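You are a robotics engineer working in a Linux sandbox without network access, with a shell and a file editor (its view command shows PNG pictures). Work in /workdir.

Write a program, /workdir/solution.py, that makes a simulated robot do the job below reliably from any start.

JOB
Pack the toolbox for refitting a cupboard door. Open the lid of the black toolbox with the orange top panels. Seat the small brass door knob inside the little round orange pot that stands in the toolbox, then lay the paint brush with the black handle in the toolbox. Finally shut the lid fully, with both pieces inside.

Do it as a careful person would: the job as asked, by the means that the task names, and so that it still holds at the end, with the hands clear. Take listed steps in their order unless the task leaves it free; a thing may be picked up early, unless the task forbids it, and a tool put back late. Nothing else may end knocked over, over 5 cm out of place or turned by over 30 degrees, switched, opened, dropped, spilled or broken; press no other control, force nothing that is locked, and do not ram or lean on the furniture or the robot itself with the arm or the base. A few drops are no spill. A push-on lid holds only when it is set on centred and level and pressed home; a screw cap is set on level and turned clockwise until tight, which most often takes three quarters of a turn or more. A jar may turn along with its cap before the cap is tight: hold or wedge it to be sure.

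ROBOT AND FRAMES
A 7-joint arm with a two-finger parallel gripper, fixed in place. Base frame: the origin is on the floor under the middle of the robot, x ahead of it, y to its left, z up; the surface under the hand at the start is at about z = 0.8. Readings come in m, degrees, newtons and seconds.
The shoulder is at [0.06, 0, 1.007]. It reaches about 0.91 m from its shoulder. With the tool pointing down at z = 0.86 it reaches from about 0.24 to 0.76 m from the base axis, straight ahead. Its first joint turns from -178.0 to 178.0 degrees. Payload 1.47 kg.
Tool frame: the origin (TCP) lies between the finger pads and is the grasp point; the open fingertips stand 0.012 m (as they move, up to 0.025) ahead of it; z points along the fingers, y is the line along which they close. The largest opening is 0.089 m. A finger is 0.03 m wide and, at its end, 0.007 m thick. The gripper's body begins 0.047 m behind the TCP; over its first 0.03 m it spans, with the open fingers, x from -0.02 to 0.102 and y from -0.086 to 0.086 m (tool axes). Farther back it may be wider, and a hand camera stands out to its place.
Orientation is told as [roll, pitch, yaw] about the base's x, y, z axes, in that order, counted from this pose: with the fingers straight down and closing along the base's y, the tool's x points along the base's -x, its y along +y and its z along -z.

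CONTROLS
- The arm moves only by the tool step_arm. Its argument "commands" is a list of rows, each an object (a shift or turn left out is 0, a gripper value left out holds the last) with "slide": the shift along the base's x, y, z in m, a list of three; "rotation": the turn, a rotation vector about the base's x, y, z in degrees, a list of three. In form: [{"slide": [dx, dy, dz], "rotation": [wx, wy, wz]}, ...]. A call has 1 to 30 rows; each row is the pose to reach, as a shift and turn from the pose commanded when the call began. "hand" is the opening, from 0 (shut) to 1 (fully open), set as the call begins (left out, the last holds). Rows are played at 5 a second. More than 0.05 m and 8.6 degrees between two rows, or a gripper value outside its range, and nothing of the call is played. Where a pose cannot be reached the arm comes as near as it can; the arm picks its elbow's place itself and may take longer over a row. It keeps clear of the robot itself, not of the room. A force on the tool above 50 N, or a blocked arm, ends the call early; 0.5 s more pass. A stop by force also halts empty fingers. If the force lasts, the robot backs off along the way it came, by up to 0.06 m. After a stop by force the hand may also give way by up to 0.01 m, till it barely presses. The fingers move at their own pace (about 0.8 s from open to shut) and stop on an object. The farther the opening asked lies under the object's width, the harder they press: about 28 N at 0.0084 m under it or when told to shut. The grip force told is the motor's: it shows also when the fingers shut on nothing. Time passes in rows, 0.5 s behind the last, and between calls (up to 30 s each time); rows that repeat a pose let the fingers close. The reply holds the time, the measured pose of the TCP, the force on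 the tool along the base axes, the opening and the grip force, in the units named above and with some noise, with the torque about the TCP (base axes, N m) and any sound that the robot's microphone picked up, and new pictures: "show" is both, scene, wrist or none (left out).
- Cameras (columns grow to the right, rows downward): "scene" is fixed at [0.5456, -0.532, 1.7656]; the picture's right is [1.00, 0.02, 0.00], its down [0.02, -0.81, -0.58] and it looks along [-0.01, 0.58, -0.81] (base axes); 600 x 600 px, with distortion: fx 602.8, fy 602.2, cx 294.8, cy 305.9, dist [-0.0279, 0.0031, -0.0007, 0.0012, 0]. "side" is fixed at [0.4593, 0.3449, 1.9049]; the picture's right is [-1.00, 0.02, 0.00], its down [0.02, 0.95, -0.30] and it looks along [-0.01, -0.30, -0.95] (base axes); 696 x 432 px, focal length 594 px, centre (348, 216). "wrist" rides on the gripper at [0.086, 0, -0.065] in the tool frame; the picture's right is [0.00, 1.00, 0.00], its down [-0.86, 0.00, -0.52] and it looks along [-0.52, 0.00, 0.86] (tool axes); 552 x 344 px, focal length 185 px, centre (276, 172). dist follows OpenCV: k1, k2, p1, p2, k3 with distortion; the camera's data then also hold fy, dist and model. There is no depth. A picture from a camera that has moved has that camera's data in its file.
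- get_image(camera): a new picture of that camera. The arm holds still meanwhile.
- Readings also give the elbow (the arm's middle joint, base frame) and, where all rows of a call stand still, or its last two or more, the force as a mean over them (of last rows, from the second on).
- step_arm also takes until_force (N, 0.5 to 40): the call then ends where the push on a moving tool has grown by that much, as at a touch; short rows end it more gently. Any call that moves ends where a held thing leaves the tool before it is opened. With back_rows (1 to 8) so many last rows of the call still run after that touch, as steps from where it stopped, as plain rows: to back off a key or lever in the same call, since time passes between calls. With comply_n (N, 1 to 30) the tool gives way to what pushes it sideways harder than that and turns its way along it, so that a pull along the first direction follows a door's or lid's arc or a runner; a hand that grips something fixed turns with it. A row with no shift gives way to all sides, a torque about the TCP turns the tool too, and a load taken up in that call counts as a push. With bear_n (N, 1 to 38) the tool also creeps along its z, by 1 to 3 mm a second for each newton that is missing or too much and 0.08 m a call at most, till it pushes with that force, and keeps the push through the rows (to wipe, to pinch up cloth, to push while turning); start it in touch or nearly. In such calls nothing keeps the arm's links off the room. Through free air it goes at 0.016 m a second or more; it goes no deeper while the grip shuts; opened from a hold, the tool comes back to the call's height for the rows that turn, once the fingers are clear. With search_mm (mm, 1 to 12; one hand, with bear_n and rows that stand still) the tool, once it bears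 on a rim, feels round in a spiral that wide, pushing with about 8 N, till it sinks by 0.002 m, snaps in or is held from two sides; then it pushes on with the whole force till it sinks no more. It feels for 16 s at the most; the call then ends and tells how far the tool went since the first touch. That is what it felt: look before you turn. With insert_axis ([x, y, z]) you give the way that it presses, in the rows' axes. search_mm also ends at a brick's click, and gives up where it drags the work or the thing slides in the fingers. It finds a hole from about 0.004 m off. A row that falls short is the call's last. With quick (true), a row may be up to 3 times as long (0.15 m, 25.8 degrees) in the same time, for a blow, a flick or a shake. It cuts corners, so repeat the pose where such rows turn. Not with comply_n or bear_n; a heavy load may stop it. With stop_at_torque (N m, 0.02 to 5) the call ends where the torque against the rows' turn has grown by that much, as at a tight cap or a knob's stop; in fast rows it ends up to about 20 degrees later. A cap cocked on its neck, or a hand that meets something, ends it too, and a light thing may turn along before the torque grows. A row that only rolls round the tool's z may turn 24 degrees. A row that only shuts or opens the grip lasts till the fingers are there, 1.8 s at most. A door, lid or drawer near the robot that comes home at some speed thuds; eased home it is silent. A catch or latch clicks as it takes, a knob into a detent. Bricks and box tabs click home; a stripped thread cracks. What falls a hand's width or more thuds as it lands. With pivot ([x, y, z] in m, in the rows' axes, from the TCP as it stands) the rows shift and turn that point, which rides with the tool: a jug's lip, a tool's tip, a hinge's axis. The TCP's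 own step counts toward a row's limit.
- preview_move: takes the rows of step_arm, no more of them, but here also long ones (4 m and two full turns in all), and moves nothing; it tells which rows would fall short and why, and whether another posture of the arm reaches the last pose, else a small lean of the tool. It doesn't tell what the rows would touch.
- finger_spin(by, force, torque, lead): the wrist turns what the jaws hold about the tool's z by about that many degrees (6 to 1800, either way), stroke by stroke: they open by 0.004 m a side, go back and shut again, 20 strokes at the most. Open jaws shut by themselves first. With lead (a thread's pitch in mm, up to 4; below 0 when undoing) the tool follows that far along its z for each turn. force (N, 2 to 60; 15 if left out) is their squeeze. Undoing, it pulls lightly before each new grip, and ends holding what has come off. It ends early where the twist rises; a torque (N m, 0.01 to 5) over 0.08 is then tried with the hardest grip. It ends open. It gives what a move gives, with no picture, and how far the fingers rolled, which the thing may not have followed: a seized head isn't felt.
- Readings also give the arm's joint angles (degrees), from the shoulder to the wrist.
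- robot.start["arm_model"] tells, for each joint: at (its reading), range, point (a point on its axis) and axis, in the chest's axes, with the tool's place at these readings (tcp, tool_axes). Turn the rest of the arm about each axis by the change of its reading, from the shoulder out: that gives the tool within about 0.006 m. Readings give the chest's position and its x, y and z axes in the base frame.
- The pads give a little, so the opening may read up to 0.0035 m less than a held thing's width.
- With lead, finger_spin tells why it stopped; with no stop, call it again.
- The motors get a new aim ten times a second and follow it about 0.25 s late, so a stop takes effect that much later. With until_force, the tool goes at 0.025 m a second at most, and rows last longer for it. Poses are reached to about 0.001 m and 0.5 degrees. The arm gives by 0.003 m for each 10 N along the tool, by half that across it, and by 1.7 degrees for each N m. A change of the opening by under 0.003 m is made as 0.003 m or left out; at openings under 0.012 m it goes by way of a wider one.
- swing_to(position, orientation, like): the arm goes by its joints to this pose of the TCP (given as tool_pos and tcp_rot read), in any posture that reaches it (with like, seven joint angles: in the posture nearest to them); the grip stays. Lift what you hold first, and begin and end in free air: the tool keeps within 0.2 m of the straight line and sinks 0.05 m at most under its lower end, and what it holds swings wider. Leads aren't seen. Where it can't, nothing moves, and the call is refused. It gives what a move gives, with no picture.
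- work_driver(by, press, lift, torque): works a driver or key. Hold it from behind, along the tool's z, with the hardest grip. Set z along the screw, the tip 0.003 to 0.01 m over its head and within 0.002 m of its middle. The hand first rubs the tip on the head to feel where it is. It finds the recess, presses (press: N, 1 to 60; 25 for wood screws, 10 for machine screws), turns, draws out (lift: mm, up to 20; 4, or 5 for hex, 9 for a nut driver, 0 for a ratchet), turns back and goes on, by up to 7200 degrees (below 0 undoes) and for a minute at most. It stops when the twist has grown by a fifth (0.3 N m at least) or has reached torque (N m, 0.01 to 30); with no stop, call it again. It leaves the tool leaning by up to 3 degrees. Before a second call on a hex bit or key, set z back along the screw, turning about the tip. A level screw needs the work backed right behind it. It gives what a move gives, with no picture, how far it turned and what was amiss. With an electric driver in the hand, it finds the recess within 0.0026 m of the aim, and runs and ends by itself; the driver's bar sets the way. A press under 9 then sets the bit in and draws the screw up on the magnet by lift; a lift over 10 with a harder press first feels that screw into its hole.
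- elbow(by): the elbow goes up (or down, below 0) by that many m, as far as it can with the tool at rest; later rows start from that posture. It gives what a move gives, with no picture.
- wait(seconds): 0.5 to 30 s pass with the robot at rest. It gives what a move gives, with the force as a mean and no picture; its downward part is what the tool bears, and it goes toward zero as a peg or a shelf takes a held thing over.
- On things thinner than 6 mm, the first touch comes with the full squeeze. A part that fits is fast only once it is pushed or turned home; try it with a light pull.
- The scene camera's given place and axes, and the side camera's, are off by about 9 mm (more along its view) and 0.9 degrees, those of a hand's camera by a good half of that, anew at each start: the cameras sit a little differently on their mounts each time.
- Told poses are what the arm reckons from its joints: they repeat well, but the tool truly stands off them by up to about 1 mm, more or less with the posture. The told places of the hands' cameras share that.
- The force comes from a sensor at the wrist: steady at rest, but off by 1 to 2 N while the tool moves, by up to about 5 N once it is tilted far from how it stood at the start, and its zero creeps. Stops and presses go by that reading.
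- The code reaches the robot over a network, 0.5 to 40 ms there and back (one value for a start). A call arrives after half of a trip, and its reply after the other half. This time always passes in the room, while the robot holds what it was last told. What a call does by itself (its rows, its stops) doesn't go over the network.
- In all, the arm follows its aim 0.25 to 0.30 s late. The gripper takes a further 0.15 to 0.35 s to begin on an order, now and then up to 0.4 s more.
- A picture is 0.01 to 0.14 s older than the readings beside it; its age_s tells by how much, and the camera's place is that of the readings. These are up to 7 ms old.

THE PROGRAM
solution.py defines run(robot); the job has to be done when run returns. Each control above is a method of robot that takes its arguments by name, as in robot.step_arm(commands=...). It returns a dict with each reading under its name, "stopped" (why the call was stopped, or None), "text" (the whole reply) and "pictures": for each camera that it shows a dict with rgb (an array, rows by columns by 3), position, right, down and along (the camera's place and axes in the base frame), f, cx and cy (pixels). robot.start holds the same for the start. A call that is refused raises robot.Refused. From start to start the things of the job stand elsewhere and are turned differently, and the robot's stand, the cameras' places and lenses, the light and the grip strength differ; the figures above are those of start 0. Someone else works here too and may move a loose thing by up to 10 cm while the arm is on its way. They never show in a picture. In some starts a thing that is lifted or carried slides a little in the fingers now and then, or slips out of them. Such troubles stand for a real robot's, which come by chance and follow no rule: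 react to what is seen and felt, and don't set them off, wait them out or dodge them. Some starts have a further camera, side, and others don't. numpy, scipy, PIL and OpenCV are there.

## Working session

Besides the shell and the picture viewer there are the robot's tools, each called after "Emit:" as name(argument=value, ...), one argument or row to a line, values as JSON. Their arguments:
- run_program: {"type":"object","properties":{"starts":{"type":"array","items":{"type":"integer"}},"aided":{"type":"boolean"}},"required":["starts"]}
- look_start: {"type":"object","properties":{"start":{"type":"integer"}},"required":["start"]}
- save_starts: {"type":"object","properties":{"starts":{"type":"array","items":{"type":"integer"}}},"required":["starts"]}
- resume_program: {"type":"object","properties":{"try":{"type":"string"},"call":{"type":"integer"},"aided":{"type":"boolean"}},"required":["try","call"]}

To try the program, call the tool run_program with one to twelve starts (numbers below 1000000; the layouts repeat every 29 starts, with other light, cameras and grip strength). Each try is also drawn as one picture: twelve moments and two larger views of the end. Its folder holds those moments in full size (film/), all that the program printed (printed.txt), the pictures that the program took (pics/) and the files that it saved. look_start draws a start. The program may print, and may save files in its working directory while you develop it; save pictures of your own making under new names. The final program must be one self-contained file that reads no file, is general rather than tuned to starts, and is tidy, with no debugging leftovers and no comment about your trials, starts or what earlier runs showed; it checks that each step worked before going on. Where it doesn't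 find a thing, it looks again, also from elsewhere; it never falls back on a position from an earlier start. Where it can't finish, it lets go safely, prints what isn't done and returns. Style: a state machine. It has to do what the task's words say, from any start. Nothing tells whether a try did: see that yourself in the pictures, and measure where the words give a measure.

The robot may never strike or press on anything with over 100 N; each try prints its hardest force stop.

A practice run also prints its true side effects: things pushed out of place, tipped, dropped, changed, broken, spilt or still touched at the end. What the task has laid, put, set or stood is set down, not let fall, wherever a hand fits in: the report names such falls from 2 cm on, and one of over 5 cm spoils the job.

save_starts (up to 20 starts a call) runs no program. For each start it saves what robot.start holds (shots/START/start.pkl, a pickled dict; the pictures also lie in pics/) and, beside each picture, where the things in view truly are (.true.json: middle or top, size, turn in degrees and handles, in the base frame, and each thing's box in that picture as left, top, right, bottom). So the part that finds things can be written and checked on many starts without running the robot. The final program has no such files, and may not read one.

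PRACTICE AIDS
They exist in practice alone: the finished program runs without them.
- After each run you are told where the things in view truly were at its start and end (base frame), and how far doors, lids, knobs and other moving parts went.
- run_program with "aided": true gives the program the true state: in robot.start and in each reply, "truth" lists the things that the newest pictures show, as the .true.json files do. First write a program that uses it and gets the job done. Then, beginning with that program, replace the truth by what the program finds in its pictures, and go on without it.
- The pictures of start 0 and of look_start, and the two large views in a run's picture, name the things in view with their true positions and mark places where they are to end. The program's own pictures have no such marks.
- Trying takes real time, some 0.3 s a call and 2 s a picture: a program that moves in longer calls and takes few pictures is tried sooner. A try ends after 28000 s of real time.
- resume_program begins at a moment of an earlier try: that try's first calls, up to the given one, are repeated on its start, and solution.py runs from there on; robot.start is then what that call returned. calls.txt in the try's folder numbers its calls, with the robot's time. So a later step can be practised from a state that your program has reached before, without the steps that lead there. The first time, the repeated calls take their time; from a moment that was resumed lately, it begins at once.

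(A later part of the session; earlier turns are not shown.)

Emit:
run_program(
  starts=[495,516,517,518,519,520,521,493],
)

```text
start 495: the program ran to its end; ended at 302 s after 204 calls; force stops 0; side effects: none; picture: runs/043_start495/film.png
truly, at the start (base frame, m): toolbox lid middle [0.543, -0.103, 0.935], turned to -0.0 degrees (shut 0.0, open 105.0); cupboard knob middle [0.741, 0.47, 0.817], turned -3.0 degrees; paint brush middle [0.459, 0.345, 0.808], turned -178.0 degrees; toolbox middle [0.543, -0.103, 0.857], turned -5.0 degrees
truly, at the end (base frame, m): toolbox lid middle [0.543, -0.103, 0.935], turned to -0.0 degrees (shut 0.0, open 105.0); cupboard knob middle [0.666, -0.08, 0.827], turned -27.0 degrees; paint brush middle [0.491, -0.114, 0.814], turned 160.0 degrees; toolbox middle [0.543, -0.103, 0.857], turned -5.0 degrees
truly, parts that move: toolbox lid turns from 0 (shut) to 105 (open) degrees: -0 at the start, -0 to 105 on the way, -0 at the end; ultrasonic bath start button slides from 0 (shut) to 4 (open) mm: -0 at the start, -0 to -0 on the way, -0 at the end; fuse tester switch turns from 0 (shut) to 56 (open) degrees: -0 at the start, -0 to -0 on the way, -0 at the end
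The toolbox is packed and shut.

start 516: the program ran to its end; ended at 443 s after 293 calls; force stops 0; side effects: none; picture: runs/043_start516/film.png
truly, at the start (base frame, m): toolbox lid middle [0.45, 0.17, 0.935], turned to -0.0 degrees (shut 0.0, open 105.0); cupboard knob middle [0.84, -0.208, 0.817], turned 32.0 degrees; paint brush middle [0.795, 0.191, 0.808], turned 92.0 degrees; toolbox middle [0.45, 0.17, 0.857], turned -45.0 degrees; ultrasonic bath plug middle [0.292, -0.32, 0.93], turned 90.0 degrees; ultrasonic bath start button middle [0.48, -0.163, 0.881], slid to -0.0 (shut 0.0, open 0.004)
truly, at the end (base frame, m): toolbox lid middle [0.45, 0.17, 0.935], turned to -0.0 degrees (shut 0.0, open 105.0); cupboard knob middle [0.524, 0.086, 0.827], turned -14.0 degrees; paint brush middle [0.468, 0.22, 0.814], turned 125.0 degrees; toolbox middle [0.45, 0.17, 0.857], turned -48.0 degrees; ultrasonic bath start button middle [0.48, -0.163, 0.881], slid to -0.0 (shut 0.0, open 0.004); paint brush middle [0.73, 0.201, 0.808], turned 87.0 degrees
truly, parts that move: toolbox lid turns from 0 (shut) to 105 (open) degrees: -0 at the start, -0 to 105 on the way, -0 at the end; ultrasonic bath start button slides from 0 (shut) to 4 (open) mm: -0 at the start, -0 to -0 on the way, -0 at the end; fuse tester switch turns from 0 (shut) to 56 (open) degrees: -0 at the start, -0 to -0 on the way, -0 at the end; hot air station switch turns from 0 (shut) to 56 (open) degrees: -0 at the start, -0 to -0 on the way, -0 at the end; hot air station heat dial turns from 0 (shut) to 180 (open) degrees: 0 at the start, 0 to 0 on the way, 0 at the end
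fetch: the fingers did not get hold of the knob
The toolbox is packed and shut.

start 517: the program ran to its end; ended at 381 s after 268 calls; force stops 0; side effects: none; picture: runs/043_start517/film.png
truly, at the start (base frame, m): toolbox lid middle [0.802, 0.044, 0.935], turned to -0.0 degrees (shut 0.0, open 105.0); cupboard knob middle [0.259, 0.253, 0.817], turned -155.0 degrees; paint brush middle [0.455, -0.041, 0.808], turned -88.0 degrees; toolbox middle [0.802, 0.044, 0.857], turned 102.0 degrees
truly, at the end (base frame, m): toolbox lid middle [0.802, 0.038, 0.935], turned to -0.0 degrees (shut 0.0, open 105.0); cupboard knob middle [0.782, 0.165, 0.827], turned 179.0 degrees; paint brush middle [0.742, 0.049, 0.814], turned -77.0 degrees; toolbox middle [0.802, 0.038, 0.857], turned 102.0 degrees; ultrasonic bath start button middle [0.77, 0.313, 0.881], slid to -0.0 (shut 0.0, open 0.004); ultrasonic bath middle [0.78, 0.395, 0.855], turned -90.0 degrees; paint brush middle [0.522, -0.051, 0.808], turned -92.0 degrees; paper strip middle [0.493, -0.03, 0.8], its own corners [[0.561, 0.14, 0.8], [0.426, 0.14, 0.8], [0.426, -0.2, 0.8], [0.561, -0.2, 0.8]], 100% lying open
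truly, parts that move: toolbox lid turns from 0 (shut) to 105 (open) degrees: -0 at the start, -0 to 105 on the way, -0 at the end; ultrasonic bath start button slides from 0 (shut) to 4 (open) mm: -0 at the start, -0 to -0 on the way, -0 at the end
fetch: the brush slipped out of the fingers
inspect: the arm was stopped on its way: the held thing left the tool; the commanded pose is now the measured one
fetch: the brush slipped out of the fingers
The toolbox is packed and shut.

start 518: the program ran to its end; ended at 267 s after 182 calls; force stops 0; side effects: none; picture: runs/043_start518/film.png
truly, at the start (base frame, m): toolbox lid middle [0.591, -0.15, 0.935], turned to -0.0 degrees (shut 0.0, open 105.0); cupboard knob middle [0.561, -0.648, 0.817], turned 105.0 degrees; paint brush middle [0.677, -0.475, 0.808], turned -124.0 degrees; toolbox middle [0.591, -0.15, 0.857], turned 41.0 degrees
truly, at the end (base frame, m): toolbox lid middle [0.593, -0.148, 0.935], turned to -0.0 degrees (shut 0.0, open 105.0); cupboard knob middle [0.693, -0.08, 0.827], turned -108.0 degrees; paint brush middle [0.54, -0.125, 0.814], turned 41.0 degrees; toolbox middle [0.593, -0.147, 0.857], turned 41.0 degrees; paint brush middle [0.729, -0.303, 0.808], turned 42.0 degrees; paper strip middle [0.733, -0.337, 0.8], its own corners [[0.565, -0.409, 0.8], [0.661, -0.505, 0.8], [0.901, -0.264, 0.8], [0.806, -0.169, 0.8]], 100% lying open
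truly, parts that move: toolbox lid turns from 0 (shut) to 105 (open) degrees: -0 at the start, -0 to 105 on the way, -0 at the end; ultrasonic bath start button slides from 0 (shut) to 4 (open) mm: -0 at the start, -0 to -0 on the way, -0 at the end; fuse tester switch turns from 0 (shut) to 56 (open) degrees: -0 at the start, -0 to -0 on the way, -0 at the end; hot air station switch turns from 0 (shut) to 56 (open) degrees: -0 at the start, -0 to -0 on the way, -0 at the end; hot air station heat dial turns from 0 (shut) to 180 (open) degrees: 0 at the start, 0 to 0 on the way, 0 at the end
fetch: the brush slipped out of the fingers
The toolbox is packed and shut.

start 519: the program ran to its end; ended at 236 s after 166 calls; force stops 0; side effects: none; picture: runs/043_start519/film.png
truly, at the start (base frame, m): toolbox lid middle [0.841, -0.037, 0.935], turned to -0.0 degrees (shut 0.0, open 105.0); cupboard knob middle [0.333, 0.298, 0.817], turned 176.0 degrees; paint brush middle [0.455, -0.041, 0.808], turned -88.0 degrees; toolbox middle [0.841, -0.037, 0.857], turned 168.0 degrees
truly, at the end (base frame, m): toolbox lid middle [0.841, -0.037, 0.935], turned to -0.0 degrees (shut 0.0, open 105.0); cupboard knob middle [0.72, -0.004, 0.827], turned 177.0 degrees; paint brush middle [0.86, -0.085, 0.814], turned -18.0 degrees; toolbox middle [0.841, -0.037, 0.857], turned 168.0 degrees; paint brush middle [0.52, -0.051, 0.808], turned -93.0 degrees; paper strip middle [0.493, -0.03, 0.8], its own corners [[0.561, 0.14, 0.8], [0.426, 0.14, 0.8], [0.425, -0.2, 0.8], [0.56, -0.2, 0.8]], 100% lying open; ultrasonic bath start button middle [0.77, 0.313, 0.881], slid to -0.0 (shut 0.0, open 0.004)
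truly, parts that move: toolbox lid turns from 0 (shut) to 105 (open) degrees: -0 at the start, -0 to 105 on the way, -0 at the end; ultrasonic bath start button slides from 0 (shut) to 4 (open) mm: -0 at the start, -0 to -0 on the way, -0 at the end; fuse tester switch turns from 0 (shut) to 56 (open) degrees: -0 at the start, -0 to -0 on the way, -0 at the end
The toolbox is packed and shut.

start 520: the program ran to its end; ended at 606 s after 403 calls; force stops 0; side effects: none; picture: runs/043_start520/film.png
truly, at the start (base frame, m): toolbox lid middle [0.118, -0.526, 0.935], turned to -0.0 degrees (shut 0.0, open 105.0); cupboard knob middle [0.345, -0.676, 0.817], turned 89.0 degrees; paint brush middle [0.395, -0.459, 0.808], turned 92.0 degrees; toolbox middle [0.118, -0.526, 0.857], turned -93.0 degrees
truly, at the end (base frame, m): toolbox lid middle [0.119, -0.528, 0.935], turned to -0.0 degrees (shut 0.0, open 105.0); cupboard knob middle [0.113, -0.639, 0.827], turned 109.0 degrees; paint brush middle [0.173, -0.583, 0.814], turned 86.0 degrees; toolbox middle [0.119, -0.528, 0.857], turned -93.0 degrees; paint brush middle [0.33, -0.449, 0.808], turned 87.0 degrees; paper strip middle [0.357, -0.47, 0.8], its own corners [[0.289, -0.64, 0.8], [0.424, -0.64, 0.8], [0.425, -0.3, 0.8], [0.29, -0.3, 0.8]], 100% lying open; ultrasonic bath start button middle [0.083, -0.817, 0.881], slid to -0.0 (shut 0.0, open 0.004)
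truly, parts that move: toolbox lid turns from 0 (shut) to 105 (open) degrees: -0 at the start, -0 to 105 on the way, -0 at the end; ultrasonic bath start button slides from 0 (shut) to 4 (open) mm: -0 at the start, -0 to -0 on the way, -0 at the end; fuse tester switch turns from 0 (shut) to 56 (open) degrees: -0 at the start, -0 to -0 on the way, -0 at the end
fetch: the fingers did not get hold of the knob
fetch: the brush slipped out of the fingers
The toolbox is packed and shut.

start 521: the program ran to its end; ended at 258 s after 173 calls; force stops 0; side effects: none; picture: runs/043_start521/film.png
truly, at the start (base frame, m): toolbox lid middle [0.61, -0.011, 0.935], turned to -0.0 degrees (shut 0.0, open 105.0); cupboard knob middle [0.688, -0.604, 0.817], turned 162.0 degrees; back box middle [0.734, 0.006, 0.828], turned -80.0 degrees; paint brush middle [0.839, -0.286, 0.808], turned 47.0 degrees; toolbox middle [0.61, -0.01, 0.857], turned 10.0 degrees
truly, at the end (base frame, m): toolbox lid middle [0.61, -0.011, 0.935], turned to -0.0 degrees (shut 0.0, open 105.0); cupboard knob middle [0.73, 0.0, 0.827], turned -113.0 degrees; paint brush middle [0.568, -0.067, 0.814], turned -163.0 degrees; toolbox middle [0.61, -0.01, 0.857], turned 10.0 degrees
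truly, parts that move: toolbox lid turns from 0 (shut) to 105 (open) degrees: -0 at the start, -0 to 105 on the way, -0 at the end; ultrasonic bath start button slides from 0 (shut) to 4 (open) mm: -0 at the start, -0 to -0 on the way, -0 at the end; fuse tester switch turns from 0 (shut) to 56 (open) degrees: -0 at the start, -0 to -0 on the way, -0 at the end; hot air station switch turns from 0 (shut) to 56 (open) degrees: -0 at the start, -0 to -0 on the way, -0 at the end; hot air station heat dial turns from 0 (shut) to 180 (open) degrees: 0 at the start, 0 to 0 on the way, 0 at the end
The toolbox is packed and shut.

start 493: the program ran to its end; ended at 361 s after 266 calls; force stops 0; side effects: none; picture: runs/043_start493/film.png
truly, at the start (base frame, m): toolbox lid middle [0.685, -0.025, 0.935], turned to -0.0 degrees (shut 0.0, open 105.0); cupboard knob middle [0.334, 0.272, 0.817], turned 109.0 degrees; paint brush middle [0.455, -0.041, 0.808], turned -88.0 degrees; toolbox middle [0.685, -0.025, 0.857], turned -90.0 degrees
truly, at the end (base frame, m): toolbox lid middle [0.686, -0.024, 0.935], turned to -0.0 degrees (shut 0.0, open 105.0); cupboard knob middle [0.687, -0.159, 0.827], turned 177.0 degrees; paint brush middle [0.736, -0.027, 0.814], turned -83.0 degrees; toolbox middle [0.686, -0.024, 0.857], turned -91.0 degrees; paint brush middle [0.52, -0.051, 0.808], turned -93.0 degrees; paper strip middle [0.493, -0.03, 0.8], its own corners [[0.561, 0.14, 0.8], [0.426, 0.14, 0.8], [0.425, -0.2, 0.8], [0.56, -0.2, 0.8]], 100% lying open; ultrasonic bath start button middle [0.77, 0.313, 0.881], slid to -0.0 (shut 0.0, open 0.004)
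truly, parts that move: toolbox lid turns from 0 (shut) to 105 (open) degrees: -0 at the start, -0 to 105 on the way, -0 at the end; ultrasonic bath start button slides from 0 (shut) to 4 (open) mm: -0 at the start, -0 to -0 on the way, -0 at the end; fuse tester switch turns from 0 (shut) to 56 (open) degrees: -0 at the start, -0 to -0 on the way, -0 at the end
fetch: the brush slipped out of the fingers
The toolbox is packed and shut.
```

View /workdir/runs/043_start495/film.png

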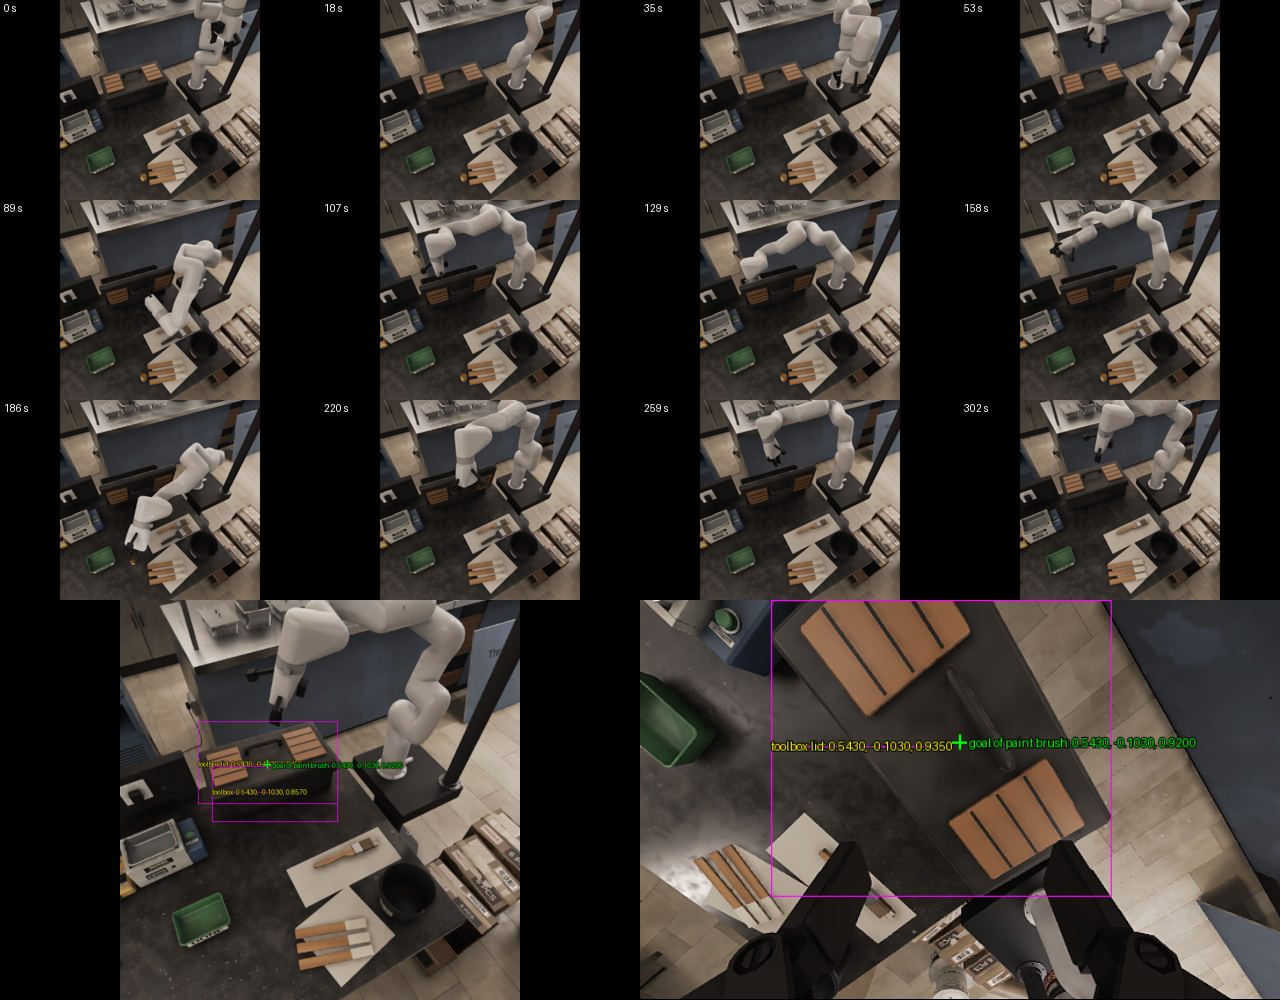

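Emit:
run_program(
  starts=[494,496,497,498,499,500,501,502,503,504],
)

```text
start 494: the program ran to its end; ended at 396 s after 279 calls; force stops 0; side effects: none; picture: runs/044_start494/film.png
truly, at the start (base frame, m): toolbox lid middle [0.798, -0.053, 0.935], turned to -0.0 degrees (shut 0.0, open 105.0); cupboard knob middle [0.373, 0.373, 0.817], turned 18.0 degrees; paint brush middle [0.455, -0.041, 0.808], turned -88.0 degrees; toolbox middle [0.798, -0.053, 0.857], turned 90.0 degrees
truly, at the end (base frame, m): toolbox lid middle [0.797, -0.056, 0.935], turned to -0.0 degrees (shut 0.0, open 105.0); cupboard knob middle [0.804, 0.071, 0.827], turned -27.0 degrees; paint brush middle [0.749, -0.08, 0.814], turned -98.0 degrees; toolbox middle [0.797, -0.056, 0.857], turned 88.0 degrees; ultrasonic bath start button middle [0.77, 0.313, 0.881], slid to -0.0 (shut 0.0, open 0.004); paint brush middle [0.52, -0.051, 0.808], turned -93.0 degrees; paper strip middle [0.493, -0.03, 0.8], its own corners [[0.561, 0.14, 0.8], [0.426, 0.14, 0.8], [0.425, -0.2, 0.8], [0.56, -0.2, 0.8]], 100% lying open
truly, parts that move: toolbox lid turns from 0 (shut) to 105 (open) degrees: -0 at the start, -0 to 105 on the way, -0 at the end; ultrasonic bath start button slides from 0 (shut) to 4 (open) mm: -0 at the start, -0 to -0 on the way, -0 at the end; fuse tester switch turns from 0 (shut) to 56 (open) degrees: -0 at the start, -0 to -0 on the way, -0 at the end
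slide_box: the toolbox does not turn
The toolbox is packed and shut.

start 496: the program ran to its end; ended at 253 s after 165 calls; force stops 0; side effects: none; picture: runs/044_start496/film.png
truly, at the start (base frame, m): toolbox lid middle [0.456, -0.179, 0.935], turned to -0.0 degrees (shut 0.0, open 105.0); cupboard knob middle [0.441, -0.715, 0.817], turned 102.0 degrees; paint brush middle [0.698, -0.427, 0.808], turned 47.0 degrees; toolbox middle [0.456, -0.179, 0.857], turned 10.0 degrees
truly, at the end (base frame, m): toolbox lid middle [0.46, -0.178, 0.935], turned to -0.0 degrees (shut 0.0, open 105.0); cupboard knob middle [0.584, -0.174, 0.827], turned -127.0 degrees; paint brush middle [0.442, -0.228, 0.814], turned -163.0 degrees; toolbox middle [0.46, -0.178, 0.857], turned 9.0 degrees; paint brush middle [0.658, -0.373, 0.808], turned 42.0 degrees
truly, parts that move: toolbox lid turns from 0 (shut) to 105 (open) degrees: -0 at the start, -0 to 105 on the way, -0 at the end; ultrasonic bath start button slides from 0 (shut) to 4 (open) mm: -0 at the start, -0 to -0 on the way, -0 at the end; fuse tester switch turns from 0 (shut) to 56 (open) degrees: -0 at the start, -0 to -0 on the way, -0 at the end
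The toolbox is packed and shut.

start 497: the program ran to its end; ended at 296 s after 207 calls; force stops 0; side effects: none; picture: runs/044_start497/film.png
truly, at the start (base frame, m): toolbox lid middle [0.823, -0.092, 0.935], turned to -0.0 degrees (shut 0.0, open 105.0); cupboard knob middle [0.372, 0.298, 0.817], turned -173.0 degrees; paint brush middle [0.455, -0.041, 0.808], turned -88.0 degrees; toolbox middle [0.823, -0.092, 0.857], turned 164.0 degrees; paint kettle middle [0.317, -0.12, 0.843], turned 180.0 degrees; paint brush middle [0.52, -0.051, 0.808], turned -93.0 degrees; paper strip middle [0.493, -0.03, 0.8], its own corners [[0.561, 0.14, 0.8], [0.426, 0.14, 0.8], [0.425, -0.2, 0.8], [0.56, -0.2, 0.8]], 100% lying open
truly, at the end (base frame, m): toolbox lid middle [0.823, -0.092, 0.935], turned to -0.0 degrees (shut 0.0, open 105.0); cupboard knob middle [0.703, -0.051, 0.827], turned -146.0 degrees; paint brush middle [0.787, -0.141, 0.814], turned -17.0 degrees; toolbox middle [0.823, -0.093, 0.857], turned 164.0 degrees; paint brush middle [0.52, -0.051, 0.808], turned -93.0 degrees; ultrasonic bath start button middle [0.77, 0.313, 0.881], slid to -0.0 (shut 0.0, open 0.004); paper strip middle [0.493, -0.03, 0.8], its own corners [[0.561, 0.14, 0.8], [0.426, 0.14, 0.8], [0.425, -0.2, 0.8], [0.56, -0.2, 0.8]], 100% lying open
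truly, parts that move: toolbox lid turns from 0 (shut) to 105 (open) degrees: -0 at the start, -0 to 105 on the way, -0 at the end; ultrasonic bath start button slides from 0 (shut) to 4 (open) mm: -0 at the start, -0 to -0 on the way, -0 at the end; fuse tester switch turns from 0 (shut) to 56 (open) degrees: -0 at the start, -0 to -0 on the way, -0 at the end
fetch: the knob slipped out of the fingers
fetch: the knob slipped out of the fingers
The toolbox is packed and shut.

start 498: the program ran to its end; ended at 347 s after 239 calls; force stops 0; side effects: none; picture: runs/044_start498/film.png
truly, at the start (base frame, m): toolbox lid middle [0.72, 0.047, 0.935], turned to -0.0 degrees (shut 0.0, open 105.0); cupboard knob middle [0.281, 0.301, 0.817], turned -49.0 degrees; paint brush middle [0.445, 0.041, 0.808], turned 93.0 degrees; toolbox middle [0.72, 0.047, 0.857], turned 94.0 degrees
truly, at the end (base frame, m): toolbox lid middle [0.721, 0.044, 0.935], turned to -0.0 degrees (shut 0.0, open 105.0); cupboard knob middle [0.713, 0.169, 0.827], turned -53.0 degrees; paint brush middle [0.663, 0.062, 0.814], turned -86.0 degrees; toolbox middle [0.72, 0.044, 0.857], turned 94.0 degrees; ultrasonic bath start button middle [0.77, 0.313, 0.881], slid to -0.0 (shut 0.0, open 0.004); paint brush middle [0.52, -0.051, 0.808], turned -93.0 degrees; paper strip middle [0.493, -0.03, 0.8], its own corners [[0.561, 0.14, 0.8], [0.426, 0.14, 0.8], [0.425, -0.2, 0.8], [0.56, -0.2, 0.8]], 100% lying open; ultrasonic bath middle [0.78, 0.395, 0.855], turned -90.0 degrees
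truly, parts that move: toolbox lid turns from 0 (shut) to 105 (open) degrees: -0 at the start, -0 to 105 on the way, -0 at the end; ultrasonic bath start button slides from 0 (shut) to 4 (open) mm: -0 at the start, -0 to -0 on the way, -0 at the end; fuse tester switch turns from 0 (shut) to 56 (open) degrees: -0 at the start, -0 to -0 on the way, -0 at the end
fetch: the fingers did not get hold of the knob
The toolbox is packed and shut.

start 499: the program ran to its end; ended at 263 s after 176 calls; force stops 0; side effects: none; picture: runs/044_start499/film.png
truly, at the start (base frame, m): toolbox lid middle [0.357, -0.359, 0.935], turned to -0.0 degrees (shut 0.0, open 105.0); cupboard knob middle [0.799, -0.218, 0.817], turned -53.0 degrees; back box middle [0.408, -0.473, 0.828], turned -154.0 degrees; paint brush middle [0.649, -0.085, 0.808], turned -49.0 degrees; toolbox middle [0.357, -0.359, 0.857], turned -64.0 degrees; cross screwdriver middle [0.326, -0.296, 0.821], turned -64.0 degrees; paint brush middle [0.55, -0.085, 0.808], turned 132.0 degrees
truly, at the end (base frame, m): toolbox lid middle [0.357, -0.359, 0.935], turned to -0.0 degrees (shut 0.0, open 105.0); cupboard knob middle [0.413, -0.467, 0.827], turned -129.0 degrees; back box middle [0.409, -0.471, 0.828], turned -151.0 degrees; paint brush middle [0.387, -0.316, 0.814], turned -63.0 degrees; toolbox middle [0.357, -0.358, 0.857], turned -64.0 degrees; cross screwdriver middle [0.326, -0.296, 0.821], turned -64.0 degrees; ultrasonic bath start button middle [0.631, -0.518, 0.881], slid to -0.0 (shut 0.0, open 0.004); paint brush middle [0.55, -0.085, 0.808], turned 132.0 degrees
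truly, parts that move: toolbox lid turns from 0 (shut) to 105 (open) degrees: -0 at the start, -0 to 105 on the way, -0 at the end; ultrasonic bath start button slides from 0 (shut) to 4 (open) mm: -0 at the start, -0 to -0 on the way, -0 at the end
The toolbox is packed and shut.

start 500: the program ran to its end; ended at 280 s after 189 calls; force stops 0; side effects: none; picture: runs/044_start500/film.png
truly, at the start (base frame, m): toolbox lid middle [0.376, -0.323, 0.935], turned to -0.0 degrees (shut 0.0, open 105.0); cupboard knob middle [0.814, -0.298, 0.817], turned 127.0 degrees; paint brush middle [0.604, -0.045, 0.808], turned 137.0 degrees; toolbox middle [0.377, -0.323, 0.857], turned -98.0 degrees
truly, at the end (base frame, m): toolbox lid middle [0.376, -0.323, 0.935], turned to -0.0 degrees (shut 0.0, open 105.0); cupboard knob middle [0.352, -0.439, 0.827], turned 77.0 degrees; paint brush middle [0.431, -0.307, 0.814], turned -98.0 degrees; toolbox middle [0.377, -0.323, 0.857], turned -98.0 degrees; paint brush middle [0.55, -0.085, 0.808], turned 132.0 degrees; paper strip middle [0.585, -0.08, 0.8], its own corners [[0.657, -0.248, 0.8], [0.752, -0.153, 0.8], [0.512, 0.088, 0.8], [0.417, -0.007, 0.8]], 100% lying open; ultrasonic bath start button middle [0.631, -0.518, 0.881], slid to -0.0 (shut 0.0, open 0.004)
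truly, parts that move: toolbox lid turns from 0 (shut) to 105 (open) degrees: -0 at the start, -0 to 105 on the way, -0 at the end; ultrasonic bath start button slides from 0 (shut) to 4 (open) mm: -0 at the start, -0 to -0 on the way, -0 at the end; fuse tester switch turns from 0 (shut) to 56 (open) degrees: -0 at the start, -0 to -0 on the way, -0 at the end
The toolbox is packed and shut.

start 501: the program ran to its end; ended at 331 s after 229 calls; force stops 0; side effects: none; picture: runs/044_start501/film.png
truly, at the start (base frame, m): toolbox lid middle [0.315, -0.351, 0.935], turned to -0.0 degrees (shut 0.0, open 105.0); cupboard knob middle [0.898, -0.182, 0.817], turned -135.0 degrees; paint brush middle [0.606, -0.114, 0.808], turned 132.0 degrees; toolbox middle [0.315, -0.351, 0.857], turned -167.0 degrees
truly, at the end (base frame, m): toolbox lid middle [0.316, -0.351, 0.935], turned to -0.0 degrees (shut 0.0, open 105.0); cupboard knob middle [0.196, -0.373, 0.827], turned 109.0 degrees; paint brush middle [0.351, -0.39, 0.814], turned -165.0 degrees; toolbox middle [0.316, -0.351, 0.857], turned -165.0 degrees; paint brush middle [0.515, -0.12, 0.808], turned 132.0 degrees; paper strip middle [0.549, -0.115, 0.8], its own corners [[0.622, -0.283, 0.8], [0.717, -0.188, 0.8], [0.477, 0.053, 0.8], [0.381, -0.043, 0.8]], 100% lying open; ultrasonic bath start button middle [0.596, -0.554, 0.881], slid to -0.0 (shut 0.0, open 0.004)
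truly, parts that move: toolbox lid turns from 0 (shut) to 105 (open) degrees: -0 at the start, -0 to 105 on the way, -0 at the end; ultrasonic bath start button slides from 0 (shut) to 4 (open) mm: -0 at the start, -0 to -0 on the way, -0 at the end; fuse tester switch turns from 0 (shut) to 56 (open) degrees: -0 at the start, -0 to -0 on the way, -0 at the end
The toolbox is packed and shut.

start 502: the program ran to its end; ended at 392 s after 260 calls; force stops 0; side effects: none; picture: runs/044_start502/film.png
truly, at the start (base frame, m): toolbox lid middle [0.821, -0.069, 0.935], turned to -0.0 degrees (shut 0.0, open 105.0); cupboard knob middle [0.298, 0.324, 0.817], turned 88.0 degrees; back box middle [0.921, 0.007, 0.828], turned -50.0 degrees; paint brush middle [0.455, -0.041, 0.808], turned -88.0 degrees; toolbox middle [0.821, -0.068, 0.857], turned 40.0 degrees
truly, at the end (base frame, m): toolbox lid middle [0.821, -0.066, 0.935], turned to -0.0 degrees (shut 0.0, open 105.0); cupboard knob middle [0.929, 0.015, 0.827], turned -27.0 degrees; paint brush middle [0.775, -0.044, 0.814], turned -149.0 degrees; toolbox middle [0.821, -0.066, 0.857], turned 38.0 degrees; paint brush middle [0.521, -0.052, 0.808], turned -93.0 degrees; paper strip middle [0.494, -0.03, 0.8], its own corners [[0.562, 0.139, 0.8], [0.427, 0.14, 0.8], [0.425, -0.2, 0.8], [0.56, -0.201, 0.8]], 100% lying open
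truly, parts that move: toolbox lid turns from 0 (shut) to 105 (open) degrees: -0 at the start, -0 to 105 on the way, -0 at the end; ultrasonic bath start button slides from 0 (shut) to 4 (open) mm: -0 at the start, -0 to -0 on the way, -0 at the end; fuse tester switch turns from 0 (shut) to 56 (open) degrees: -0 at the start, -0 to -0 on the way, -0 at the end
The toolbox is packed and shut.

start 503: the program ran to its end; ended at 314 s after 214 calls; force stops 0; side effects: none; picture: runs/044_start503/film.png
truly, at the start (base frame, m): toolbox lid middle [0.43, 0.33, 0.935], turned to -0.0 degrees (shut 0.0, open 105.0); cupboard knob middle [0.863, -0.028, 0.817], turned -139.0 degrees; paint brush middle [0.805, 0.308, 0.808], turned 94.0 degrees; toolbox middle [0.43, 0.33, 0.857], turned 78.0 degrees; ultrasonic bath plug middle [0.292, -0.12, 0.93], turned 90.0 degrees; ultrasonic bath start button middle [0.48, 0.037, 0.881], slid to -0.0 (shut 0.0, open 0.004); ultrasonic bath middle [0.47, -0.045, 0.855], turned 90.0 degrees; ultrasonic bath cord middle [0.343, -0.108, 0.827]; fuse tester switch middle [0.518, -0.235, 0.855], turned to -0.0 degrees (shut 0.0, open 56.0)
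truly, at the end (base frame, m): toolbox lid middle [0.43, 0.33, 0.935], turned to -0.0 degrees (shut 0.0, open 105.0); cupboard knob middle [0.466, 0.458, 0.827], turned -13.0 degrees; paint brush middle [0.379, 0.316, 0.814], turned -108.0 degrees; toolbox middle [0.43, 0.33, 0.857], turned 78.0 degrees; ultrasonic bath start button middle [0.48, 0.037, 0.881], slid to -0.0 (shut 0.0, open 0.004); ultrasonic bath middle [0.47, -0.045, 0.855], turned 90.0 degrees
truly, parts that move: toolbox lid turns from 0 (shut) to 105 (open) degrees: -0 at the start, -0 to 105 on the way, -0 at the end; ultrasonic bath start button slides from 0 (shut) to 4 (open) mm: -0 at the start, -0 to -0 on the way, -0 at the end; fuse tester switch turns from 0 (shut) to 56 (open) degrees: -0 at the start, -0 to -0 on the way, -0 at the end; hot air station switch turns from 0 (shut) to 56 (open) degrees: -0 at the start, -0 to -0 on the way, -0 at the end; hot air station heat dial turns from 0 (shut) to 180 (open) degrees: 0 at the start, 0 to 0 on the way, 0 at the end; tag printer print button slides from 0 (shut) to 4 (open) mm: -0 at the start, -0 to -0 on the way, -0 at the end; tag printer lid turns from 0 (shut) to 100 (open) degrees: -0 at the start, -0 to -0 on the way, -0 at the end
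fetch: the knob slipped out of the fingers
fetch: the brush slipped out of the fingers
The toolbox is packed and shut.

start 504: the program ran to its end; ended at 431 s after 262 calls; force stops 0; side effects: none; picture: runs/044_start504/film.png
truly, at the start (base frame, m): toolbox lid middle [0.455, 0.173, 0.935], turned to -0.0 degrees (shut 0.0, open 105.0); cupboard knob middle [0.914, -0.182, 0.817], turned -31.0 degrees; paint brush middle [0.804, 0.306, 0.808], turned -89.0 degrees; toolbox middle [0.455, 0.173, 0.857], turned 111.0 degrees
truly, at the end (base frame, m): toolbox lid middle [0.455, 0.173, 0.935], turned to -0.0 degrees (shut 0.0, open 105.0); cupboard knob middle [0.417, 0.292, 0.827], turned 152.0 degrees; paint brush middle [0.415, 0.132, 0.814], turned 111.0 degrees; toolbox middle [0.455, 0.173, 0.857], turned 111.0 degrees
truly, parts that move: toolbox lid turns from 0 (shut) to 105 (open) degrees: -0 at the start, -0 to 105 on the way, -0 at the end; ultrasonic bath start button slides from 0 (shut) to 4 (open) mm: -0 at the start, -0 to -0 on the way, -0 at the end; hot air station switch turns from 0 (shut) to 56 (open) degrees: -0 at the start, -0 to -0 on the way, -0 at the end; hot air station heat dial turns from 0 (shut) to 180 (open) degrees: 0 at the start, 0 to 0 on the way, 0 at the end; fuse tester switch turns from 0 (shut) to 56 (open) degrees: -0 at the start, -0 to -0 on the way, -0 at the end
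fetch: the fingers did not get hold of the knob
fetch: the knob slipped out of the fingers
The toolbox is packed and shut.
```

```bash
cd /workdir/my; cmp final.py /workdir/solution.py && echo same; cp final.py final_v9.py; ls /workdir/runs | tail -20; ls /workdir/runs/044_start504/pics | tail -30 | tr '\n' ' '; cat cs.py
```

```text
same
042_start484
042_start487
043_start493
043_start495
043_start516
043_start517
043_start518
043_start519
043_start520
043_start521
044_start494
044_start496
044_start497
044_start498
044_start499
044_start500
044_start501
044_start502
044_start503
044_start504
202_wrist.json 202_wrist.png 211_wrist.json 211_wrist.png 213_wrist.json 213_wrist.png 216_wrist.json 216_wrist.png 221_wrist.json 221_wrist.png 228_wrist.json 228_wrist.png 237_wrist.json 237_wrist.png 239_wrist.json 239_wrist.png 243_wrist.json 243_wrist.png 247_wrist.json 247_wrist.png 262_wrist.json 262_wrist.png 264_wrist.json 264_wrist.png 279_wrist.json 279_wrist.png 296_wrist.json 296_wrist.png 298_wrist.json 298_wrist.png import sys, cv2, numpy as np
d='/workdir/runs/'+sys.argv[1]+'/pics/'; ims=[]
for n in sys.argv[2:]:
    im=cv2.imread(d+'%03d_wrist.png'%int(n)); cv2.putText(im,n,(5,20),0,.7,(0,255,255),2); ims.append(im)
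while len(ims)%3: ims.append(ims[0]*0)
cv2.imwrite('v.png',np.vstack([np.hstack(ims[i:i+3]) for i in range(0,len(ims),3)]))
```

Emit:
run_program(
  starts=[505,506,507,508,509,510,511,512,513,514,515],
)

```text
start 505: the program ran to its end; ended at 330 s after 226 calls; force stops 0; side effects: none; picture: runs/045_start505/film.png
truly, at the start (base frame, m): toolbox lid middle [0.731, -0.072, 0.935], turned to -0.0 degrees (shut 0.0, open 105.0); cupboard knob middle [0.404, 0.161, 0.817], turned -138.0 degrees; paint brush middle [0.446, -0.179, 0.808], turned -87.0 degrees; toolbox middle [0.731, -0.072, 0.857], turned 100.0 degrees
truly, at the end (base frame, m): toolbox lid middle [0.731, -0.078, 0.935], turned to -0.0 degrees (shut 0.0, open 105.0); cupboard knob middle [0.708, 0.049, 0.827], turned 169.0 degrees; paint brush middle [0.67, -0.066, 0.814], turned -79.0 degrees; toolbox middle [0.73, -0.078, 0.857], turned 101.0 degrees; ultrasonic bath start button middle [0.77, 0.213, 0.881], slid to -0.0 (shut 0.0, open 0.004); paint brush middle [0.523, -0.153, 0.808], turned -94.0 degrees; paper strip middle [0.496, -0.131, 0.8], its own corners [[0.566, 0.038, 0.8], [0.431, 0.04, 0.8], [0.425, -0.3, 0.8], [0.56, -0.302, 0.8]], 100% lying open
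truly, parts that move: toolbox lid turns from 0 (shut) to 105 (open) degrees: -0 at the start, -0 to 105 on the way, -0 at the end; ultrasonic bath start button slides from 0 (shut) to 4 (open) mm: -0 at the start, -0 to -0 on the way, -0 at the end; fuse tester switch turns from 0 (shut) to 56 (open) degrees: -0 at the start, -0 to -0 on the way, -0 at the end
The toolbox is packed and shut.

start 506: the program ran to its end; ended at 326 s after 218 calls; force stops 0; side effects: none; picture: runs/045_start506/film.png
truly, at the start (base frame, m): toolbox lid middle [0.456, -0.255, 0.935], turned to -0.0 degrees (shut 0.0, open 105.0); cupboard knob middle [0.838, -0.187, 0.817], turned 172.0 degrees; paint brush middle [0.687, 0.034, 0.808], turned -41.0 degrees; toolbox middle [0.456, -0.255, 0.857], turned -68.0 degrees
truly, at the end (base frame, m): toolbox lid middle [0.456, -0.255, 0.935], turned to -0.0 degrees (shut 0.0, open 105.0); cupboard knob middle [0.502, -0.37, 0.827], turned 1.0 degrees; paint brush middle [0.481, -0.187, 0.814], turned 106.0 degrees; toolbox middle [0.456, -0.255, 0.857], turned -68.0 degrees; paint brush middle [0.657, -0.049, 0.808], turned 132.0 degrees
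truly, parts that move: toolbox lid turns from 0 (shut) to 105 (open) degrees: -0 at the start, -0 to 105 on the way, -0 at the end; ultrasonic bath start button slides from 0 (shut) to 4 (open) mm: -0 at the start, -0 to -0 on the way, -0 at the end
fetch: the fingers did not get hold of the knob
The toolbox is packed and shut.

start 507: the program ran to its end; ended at 289 s after 197 calls; force stops 0; side effects: none; picture: runs/045_start507/film.png
truly, at the start (base frame, m): toolbox lid middle [0.6, -0.022, 0.935], turned to -0.0 degrees (shut 0.0, open 105.0); cupboard knob middle [0.619, -0.629, 0.817], turned 161.0 degrees; paint brush middle [0.839, -0.286, 0.808], turned 47.0 degrees; toolbox middle [0.6, -0.021, 0.857], turned 4.0 degrees; ultrasonic bath plug middle [0.122, -0.291, 0.93], turned 45.0 degrees; ultrasonic bath start button middle [0.366, -0.313, 0.881], slid to -0.0 (shut 0.0, open 0.004)
truly, at the end (base frame, m): toolbox lid middle [0.6, -0.021, 0.935], turned to -0.0 degrees (shut 0.0, open 105.0); cupboard knob middle [0.722, -0.033, 0.827], turned -63.0 degrees; paint brush middle [0.646, 0.03, 0.814], turned 11.0 degrees; toolbox middle [0.6, -0.021, 0.857], turned 4.0 degrees
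truly, parts that move: toolbox lid turns from 0 (shut) to 105 (open) degrees: -0 at the start, -0 to 105 on the way, -0 at the end; ultrasonic bath start button slides from 0 (shut) to 4 (open) mm: -0 at the start, -0 to -0 on the way, -0 at the end; fuse tester switch turns from 0 (shut) to 56 (open) degrees: -0 at the start, -0 to -0 on the way, -0 at the end; hot air station switch turns from 0 (shut) to 56 (open) degrees: -0 at the start, -0 to -0 on the way, -0 at the end; hot air station heat dial turns from 0 (shut) to 180 (open) degrees: 0 at the start, 0 to 0 on the way, 0 at the end
fetch: the fingers did not get hold of the knob
The toolbox is packed and shut.

start 508: the program ran to its end; ended at 244 s after 165 calls; force stops 0; side effects: none; picture: runs/045_start508/film.png
truly, at the start (base frame, m): toolbox lid middle [0.364, -0.314, 0.935], turned to -0.0 degrees (shut 0.0, open 105.0); cupboard knob middle [0.787, -0.238, 0.817], turned -3.0 degrees; paint brush middle [0.569, -0.08, 0.808], turned 137.0 degrees; toolbox middle [0.364, -0.315, 0.857], turned 162.0 degrees
truly, at the end (base frame, m): toolbox lid middle [0.364, -0.314, 0.935], turned to -0.0 degrees (shut 0.0, open 105.0); cupboard knob middle [0.247, -0.271, 0.827], turned -149.0 degrees; paint brush middle [0.428, -0.284, 0.814], turned -11.0 degrees; toolbox middle [0.364, -0.315, 0.857], turned 162.0 degrees; paint brush middle [0.515, -0.12, 0.808], turned 132.0 degrees; ultrasonic bath start button middle [0.596, -0.554, 0.881], slid to -0.0 (shut 0.0, open 0.004)
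truly, parts that move: toolbox lid turns from 0 (shut) to 105 (open) degrees: -0 at the start, -0 to 105 on the way, -0 at the end; ultrasonic bath start button slides from 0 (shut) to 4 (open) mm: -0 at the start, -0 to -0 on the way, -0 at the end
The toolbox is packed and shut.

start 509: the program ran to its end; ended at 259 s after 174 calls; force stops 0; side effects: none; picture: runs/045_start509/film.png
truly, at the start (base frame, m): toolbox lid middle [0.323, -0.391, 0.935], turned to -0.0 degrees (shut 0.0, open 105.0); cupboard knob middle [0.887, -0.214, 0.817], turned -166.0 degrees; paint brush middle [0.569, -0.08, 0.808], turned 137.0 degrees; toolbox middle [0.323, -0.391, 0.857], turned -86.0 degrees
truly, at the end (base frame, m): toolbox lid middle [0.323, -0.391, 0.935], turned to -0.0 degrees (shut 0.0, open 105.0); cupboard knob middle [0.336, -0.508, 0.827], turned 94.0 degrees; paint brush middle [0.369, -0.338, 0.814], turned 87.0 degrees; toolbox middle [0.323, -0.391, 0.857], turned -85.0 degrees
truly, parts that move: toolbox lid turns from 0 (shut) to 105 (open) degrees: -0 at the start, -0 to 105 on the way, -0 at the end; ultrasonic bath start button slides from 0 (shut) to 4 (open) mm: -0 at the start, -0 to -0 on the way, -0 at the end
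The toolbox is packed and shut.

start 510: the program ran to its end; ended at 331 s after 237 calls; force stops 0; side effects: none; picture: runs/045_start510/film.png
truly, at the start (base frame, m): toolbox lid middle [0.495, 0.003, 0.935], turned to -0.0 degrees (shut 0.0, open 105.0); cupboard knob middle [0.814, 0.458, 0.817], turned 165.0 degrees; paint brush middle [0.459, 0.345, 0.808], turned -178.0 degrees; toolbox middle [0.495, 0.003, 0.857], turned -97.0 degrees; paint brush middle [0.449, 0.28, 0.808], turned 177.0 degrees; paper strip middle [0.47, 0.307, 0.8], its own corners [[0.64, 0.239, 0.8], [0.64, 0.374, 0.8], [0.3, 0.375, 0.8], [0.3, 0.24, 0.8]], 100% lying open; paint kettle middle [0.38, 0.483, 0.843], turned 90.0 degrees
truly, at the end (base frame, m): toolbox lid middle [0.495, 0.001, 0.935], turned to -0.0 degrees (shut 0.0, open 105.0); cupboard knob middle [0.477, -0.118, 0.827], turned 37.0 degrees; paint brush middle [0.541, 0.019, 0.814], turned -97.0 degrees; toolbox middle [0.495, 0.001, 0.857], turned -97.0 degrees
truly, parts that move: toolbox lid turns from 0 (shut) to 105 (open) degrees: -0 at the start, -0 to 105 on the way, -0 at the end; ultrasonic bath start button slides from 0 (shut) to 4 (open) mm: -0 at the start, -0 to -0 on the way, -0 at the end; fuse tester switch turns from 0 (shut) to 56 (open) degrees: -0 at the start, -0 to -0 on the way, -0 at the end
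The toolbox is packed and shut.

start 511: the program ran to its end; ended at 335 s after 211 calls; force stops 0; side effects: none; picture: runs/045_start511/film.png
truly, at the start (base frame, m): toolbox lid middle [0.438, 0.185, 0.935], turned to -0.0 degrees (shut 0.0, open 105.0); cupboard knob middle [0.815, -0.212, 0.817], turned -126.0 degrees; paint brush middle [0.795, 0.191, 0.808], turned 92.0 degrees; toolbox middle [0.438, 0.185, 0.857], turned 126.0 degrees
truly, at the end (base frame, m): toolbox lid middle [0.437, 0.184, 0.935], turned to -0.0 degrees (shut 0.0, open 105.0); cupboard knob middle [0.361, 0.288, 0.827], turned -26.0 degrees; paint brush middle [0.505, 0.173, 0.814], turned -46.0 degrees; toolbox middle [0.437, 0.184, 0.857], turned 126.0 degrees
truly, parts that move: toolbox lid turns from 0 (shut) to 105 (open) degrees: -0 at the start, -0 to 105 on the way, -0 at the end; ultrasonic bath start button slides from 0 (shut) to 4 (open) mm: -0 at the start, -0 to -0 on the way, -0 at the end; hot air station switch turns from 0 (shut) to 56 (open) degrees: -0 at the start, -0 to -0 on the way, -0 at the end; hot air station heat dial turns from 0 (shut) to 180 (open) degrees: 0 at the start, 0 to 0 on the way, 0 at the end; fuse tester switch turns from 0 (shut) to 56 (open) degrees: -0 at the start, -0 to -0 on the way, -0 at the end
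The toolbox is packed and shut.

start 512: the program ran to its end; ended at 331 s after 205 calls; force stops 0; side effects: none; picture: runs/045_start512/film.png
truly, at the start (base frame, m): toolbox lid middle [0.513, 0.119, 0.935], turned to -0.0 degrees (shut 0.0, open 105.0); cupboard knob middle [0.819, -0.157, 0.817], turned -163.0 degrees; paint brush middle [0.799, 0.287, 0.808], turned -85.0 degrees; toolbox middle [0.513, 0.119, 0.857], turned 84.0 degrees
truly, at the end (base frame, m): toolbox lid middle [0.515, 0.12, 0.935], turned to -0.0 degrees (shut 0.0, open 105.0); cupboard knob middle [0.543, 0.237, 0.827], turned -22.0 degrees; paint brush middle [0.458, 0.101, 0.814], turned 84.0 degrees; toolbox middle [0.515, 0.12, 0.857], turned 84.0 degrees; ultrasonic bath start button middle [0.48, -0.163, 0.881], slid to -0.0 (shut 0.0, open 0.004); ultrasonic bath middle [0.47, -0.245, 0.855], turned 90.0 degrees; paint brush middle [0.73, 0.201, 0.808], turned 87.0 degrees
truly, parts that move: toolbox lid turns from 0 (shut) to 105 (open) degrees: -0 at the start, -0 to 105 on the way, -0 at the end; ultrasonic bath start button slides from 0 (shut) to 4 (open) mm: -0 at the start, -0 to -0 on the way, -0 at the end; hot air station switch turns from 0 (shut) to 56 (open) degrees: -0 at the start, -0 to -0 on the way, -0 at the end; hot air station heat dial turns from 0 (shut) to 180 (open) degrees: 0 at the start, 0 to 0 on the way, 0 at the end; fuse tester switch turns from 0 (shut) to 56 (open) degrees: -0 at the start, -0 to -0 on the way, -0 at the end
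fetch: the fingers did not get hold of the brush
The toolbox is packed and shut.

start 513: the program ran to its end; ended at 248 s after 166 calls; force stops 0; side effects: none; picture: runs/045_start513/film.png
truly, at the start (base frame, m): toolbox lid middle [0.321, -0.356, 0.935], turned to -0.0 degrees (shut 0.0, open 105.0); cupboard knob middle [0.894, -0.178, 0.817], turned -130.0 degrees; paint brush middle [0.569, -0.08, 0.808], turned 137.0 degrees; toolbox middle [0.32, -0.356, 0.857], turned 119.0 degrees
truly, at the end (base frame, m): toolbox lid middle [0.321, -0.355, 0.935], turned to -0.0 degrees (shut 0.0, open 105.0); cupboard knob middle [0.264, -0.235, 0.827], turned 102.0 degrees; paint brush middle [0.387, -0.373, 0.814], turned -54.0 degrees; toolbox middle [0.321, -0.355, 0.857], turned 119.0 degrees; paint brush middle [0.517, -0.119, 0.808], turned 133.0 degrees; paper strip middle [0.551, -0.114, 0.8], its own corners [[0.625, -0.281, 0.8], [0.72, -0.185, 0.8], [0.476, 0.053, 0.8], [0.382, -0.044, 0.8]], 100% lying open
truly, parts that move: toolbox lid turns from 0 (shut) to 105 (open) degrees: -0 at the start, -0 to 105 on the way, -0 at the end; ultrasonic bath start button slides from 0 (shut) to 4 (open) mm: -0 at the start, -0 to -0 on the way, -0 at the end
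The toolbox is packed and shut.

start 514: the program ran to its end; ended at 327 s after 241 calls; force stops 0; side effects: none; picture: runs/045_start514/film.png
truly, at the start (base frame, m): toolbox lid middle [0.754, -0.003, 0.935], turned to -0.0 degrees (shut 0.0, open 105.0); cupboard knob middle [0.269, 0.261, 0.817], turned -33.0 degrees; paint brush middle [0.446, 0.044, 0.808], turned 96.0 degrees; toolbox middle [0.754, -0.003, 0.857], turned -103.0 degrees; stirring stick middle [0.34, 0.105, 0.803], turned -109.0 degrees; stirring stick middle [0.304, 0.117, 0.803], turned -109.0 degrees
truly, at the end (base frame, m): toolbox lid middle [0.754, -0.001, 0.935], turned to -0.0 degrees (shut 0.0, open 105.0); cupboard knob middle [0.731, -0.129, 0.827], turned -102.0 degrees; paint brush middle [0.71, 0.032, 0.814], turned 89.0 degrees; toolbox middle [0.754, -0.002, 0.857], turned -98.0 degrees; paint brush middle [0.52, -0.051, 0.808], turned -93.0 degrees; paper strip middle [0.493, -0.03, 0.8], its own corners [[0.561, 0.14, 0.8], [0.426, 0.14, 0.8], [0.425, -0.2, 0.8], [0.56, -0.2, 0.8]], 100% lying open
truly, parts that move: toolbox lid turns from 0 (shut) to 105 (open) degrees: -0 at the start, -0 to 105 on the way, -0 at the end; ultrasonic bath start button slides from 0 (shut) to 4 (open) mm: -0 at the start, -0 to -0 on the way, -0 at the end
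The toolbox is packed and shut.

start 515: the program ran to its end; ended at 261 s after 179 calls; force stops 0; side effects: none; picture: runs/045_start515/film.png
truly, at the start (base frame, m): toolbox lid middle [0.334, -0.263, 0.935], turned to -0.0 degrees (shut 0.0, open 105.0); cupboard knob middle [0.944, -0.12, 0.817], turned -64.0 degrees; paint brush middle [0.604, -0.045, 0.808], turned 137.0 degrees; toolbox middle [0.334, -0.264, 0.857], turned 176.0 degrees; cross screwdriver middle [0.404, -0.268, 0.821], turned 176.0 degrees
truly, at the end (base frame, m): toolbox lid middle [0.334, -0.264, 0.935], turned to -0.0 degrees (shut 0.0, open 105.0); cupboard knob middle [0.225, -0.244, 0.827], turned 119.0 degrees; paint brush middle [0.355, -0.315, 0.814], turned -11.0 degrees; toolbox middle [0.334, -0.264, 0.857], turned 176.0 degrees; cross screwdriver middle [0.404, -0.268, 0.821], turned 176.0 degrees
truly, parts that move: toolbox lid turns from 0 (shut) to 105 (open) degrees: -0 at the start, -0 to 105 on the way, -0 at the end; ultrasonic bath start button slides from 0 (shut) to 4 (open) mm: -0 at the start, -0 to -0 on the way, -0 at the end
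The toolbox is packed and shut.
```

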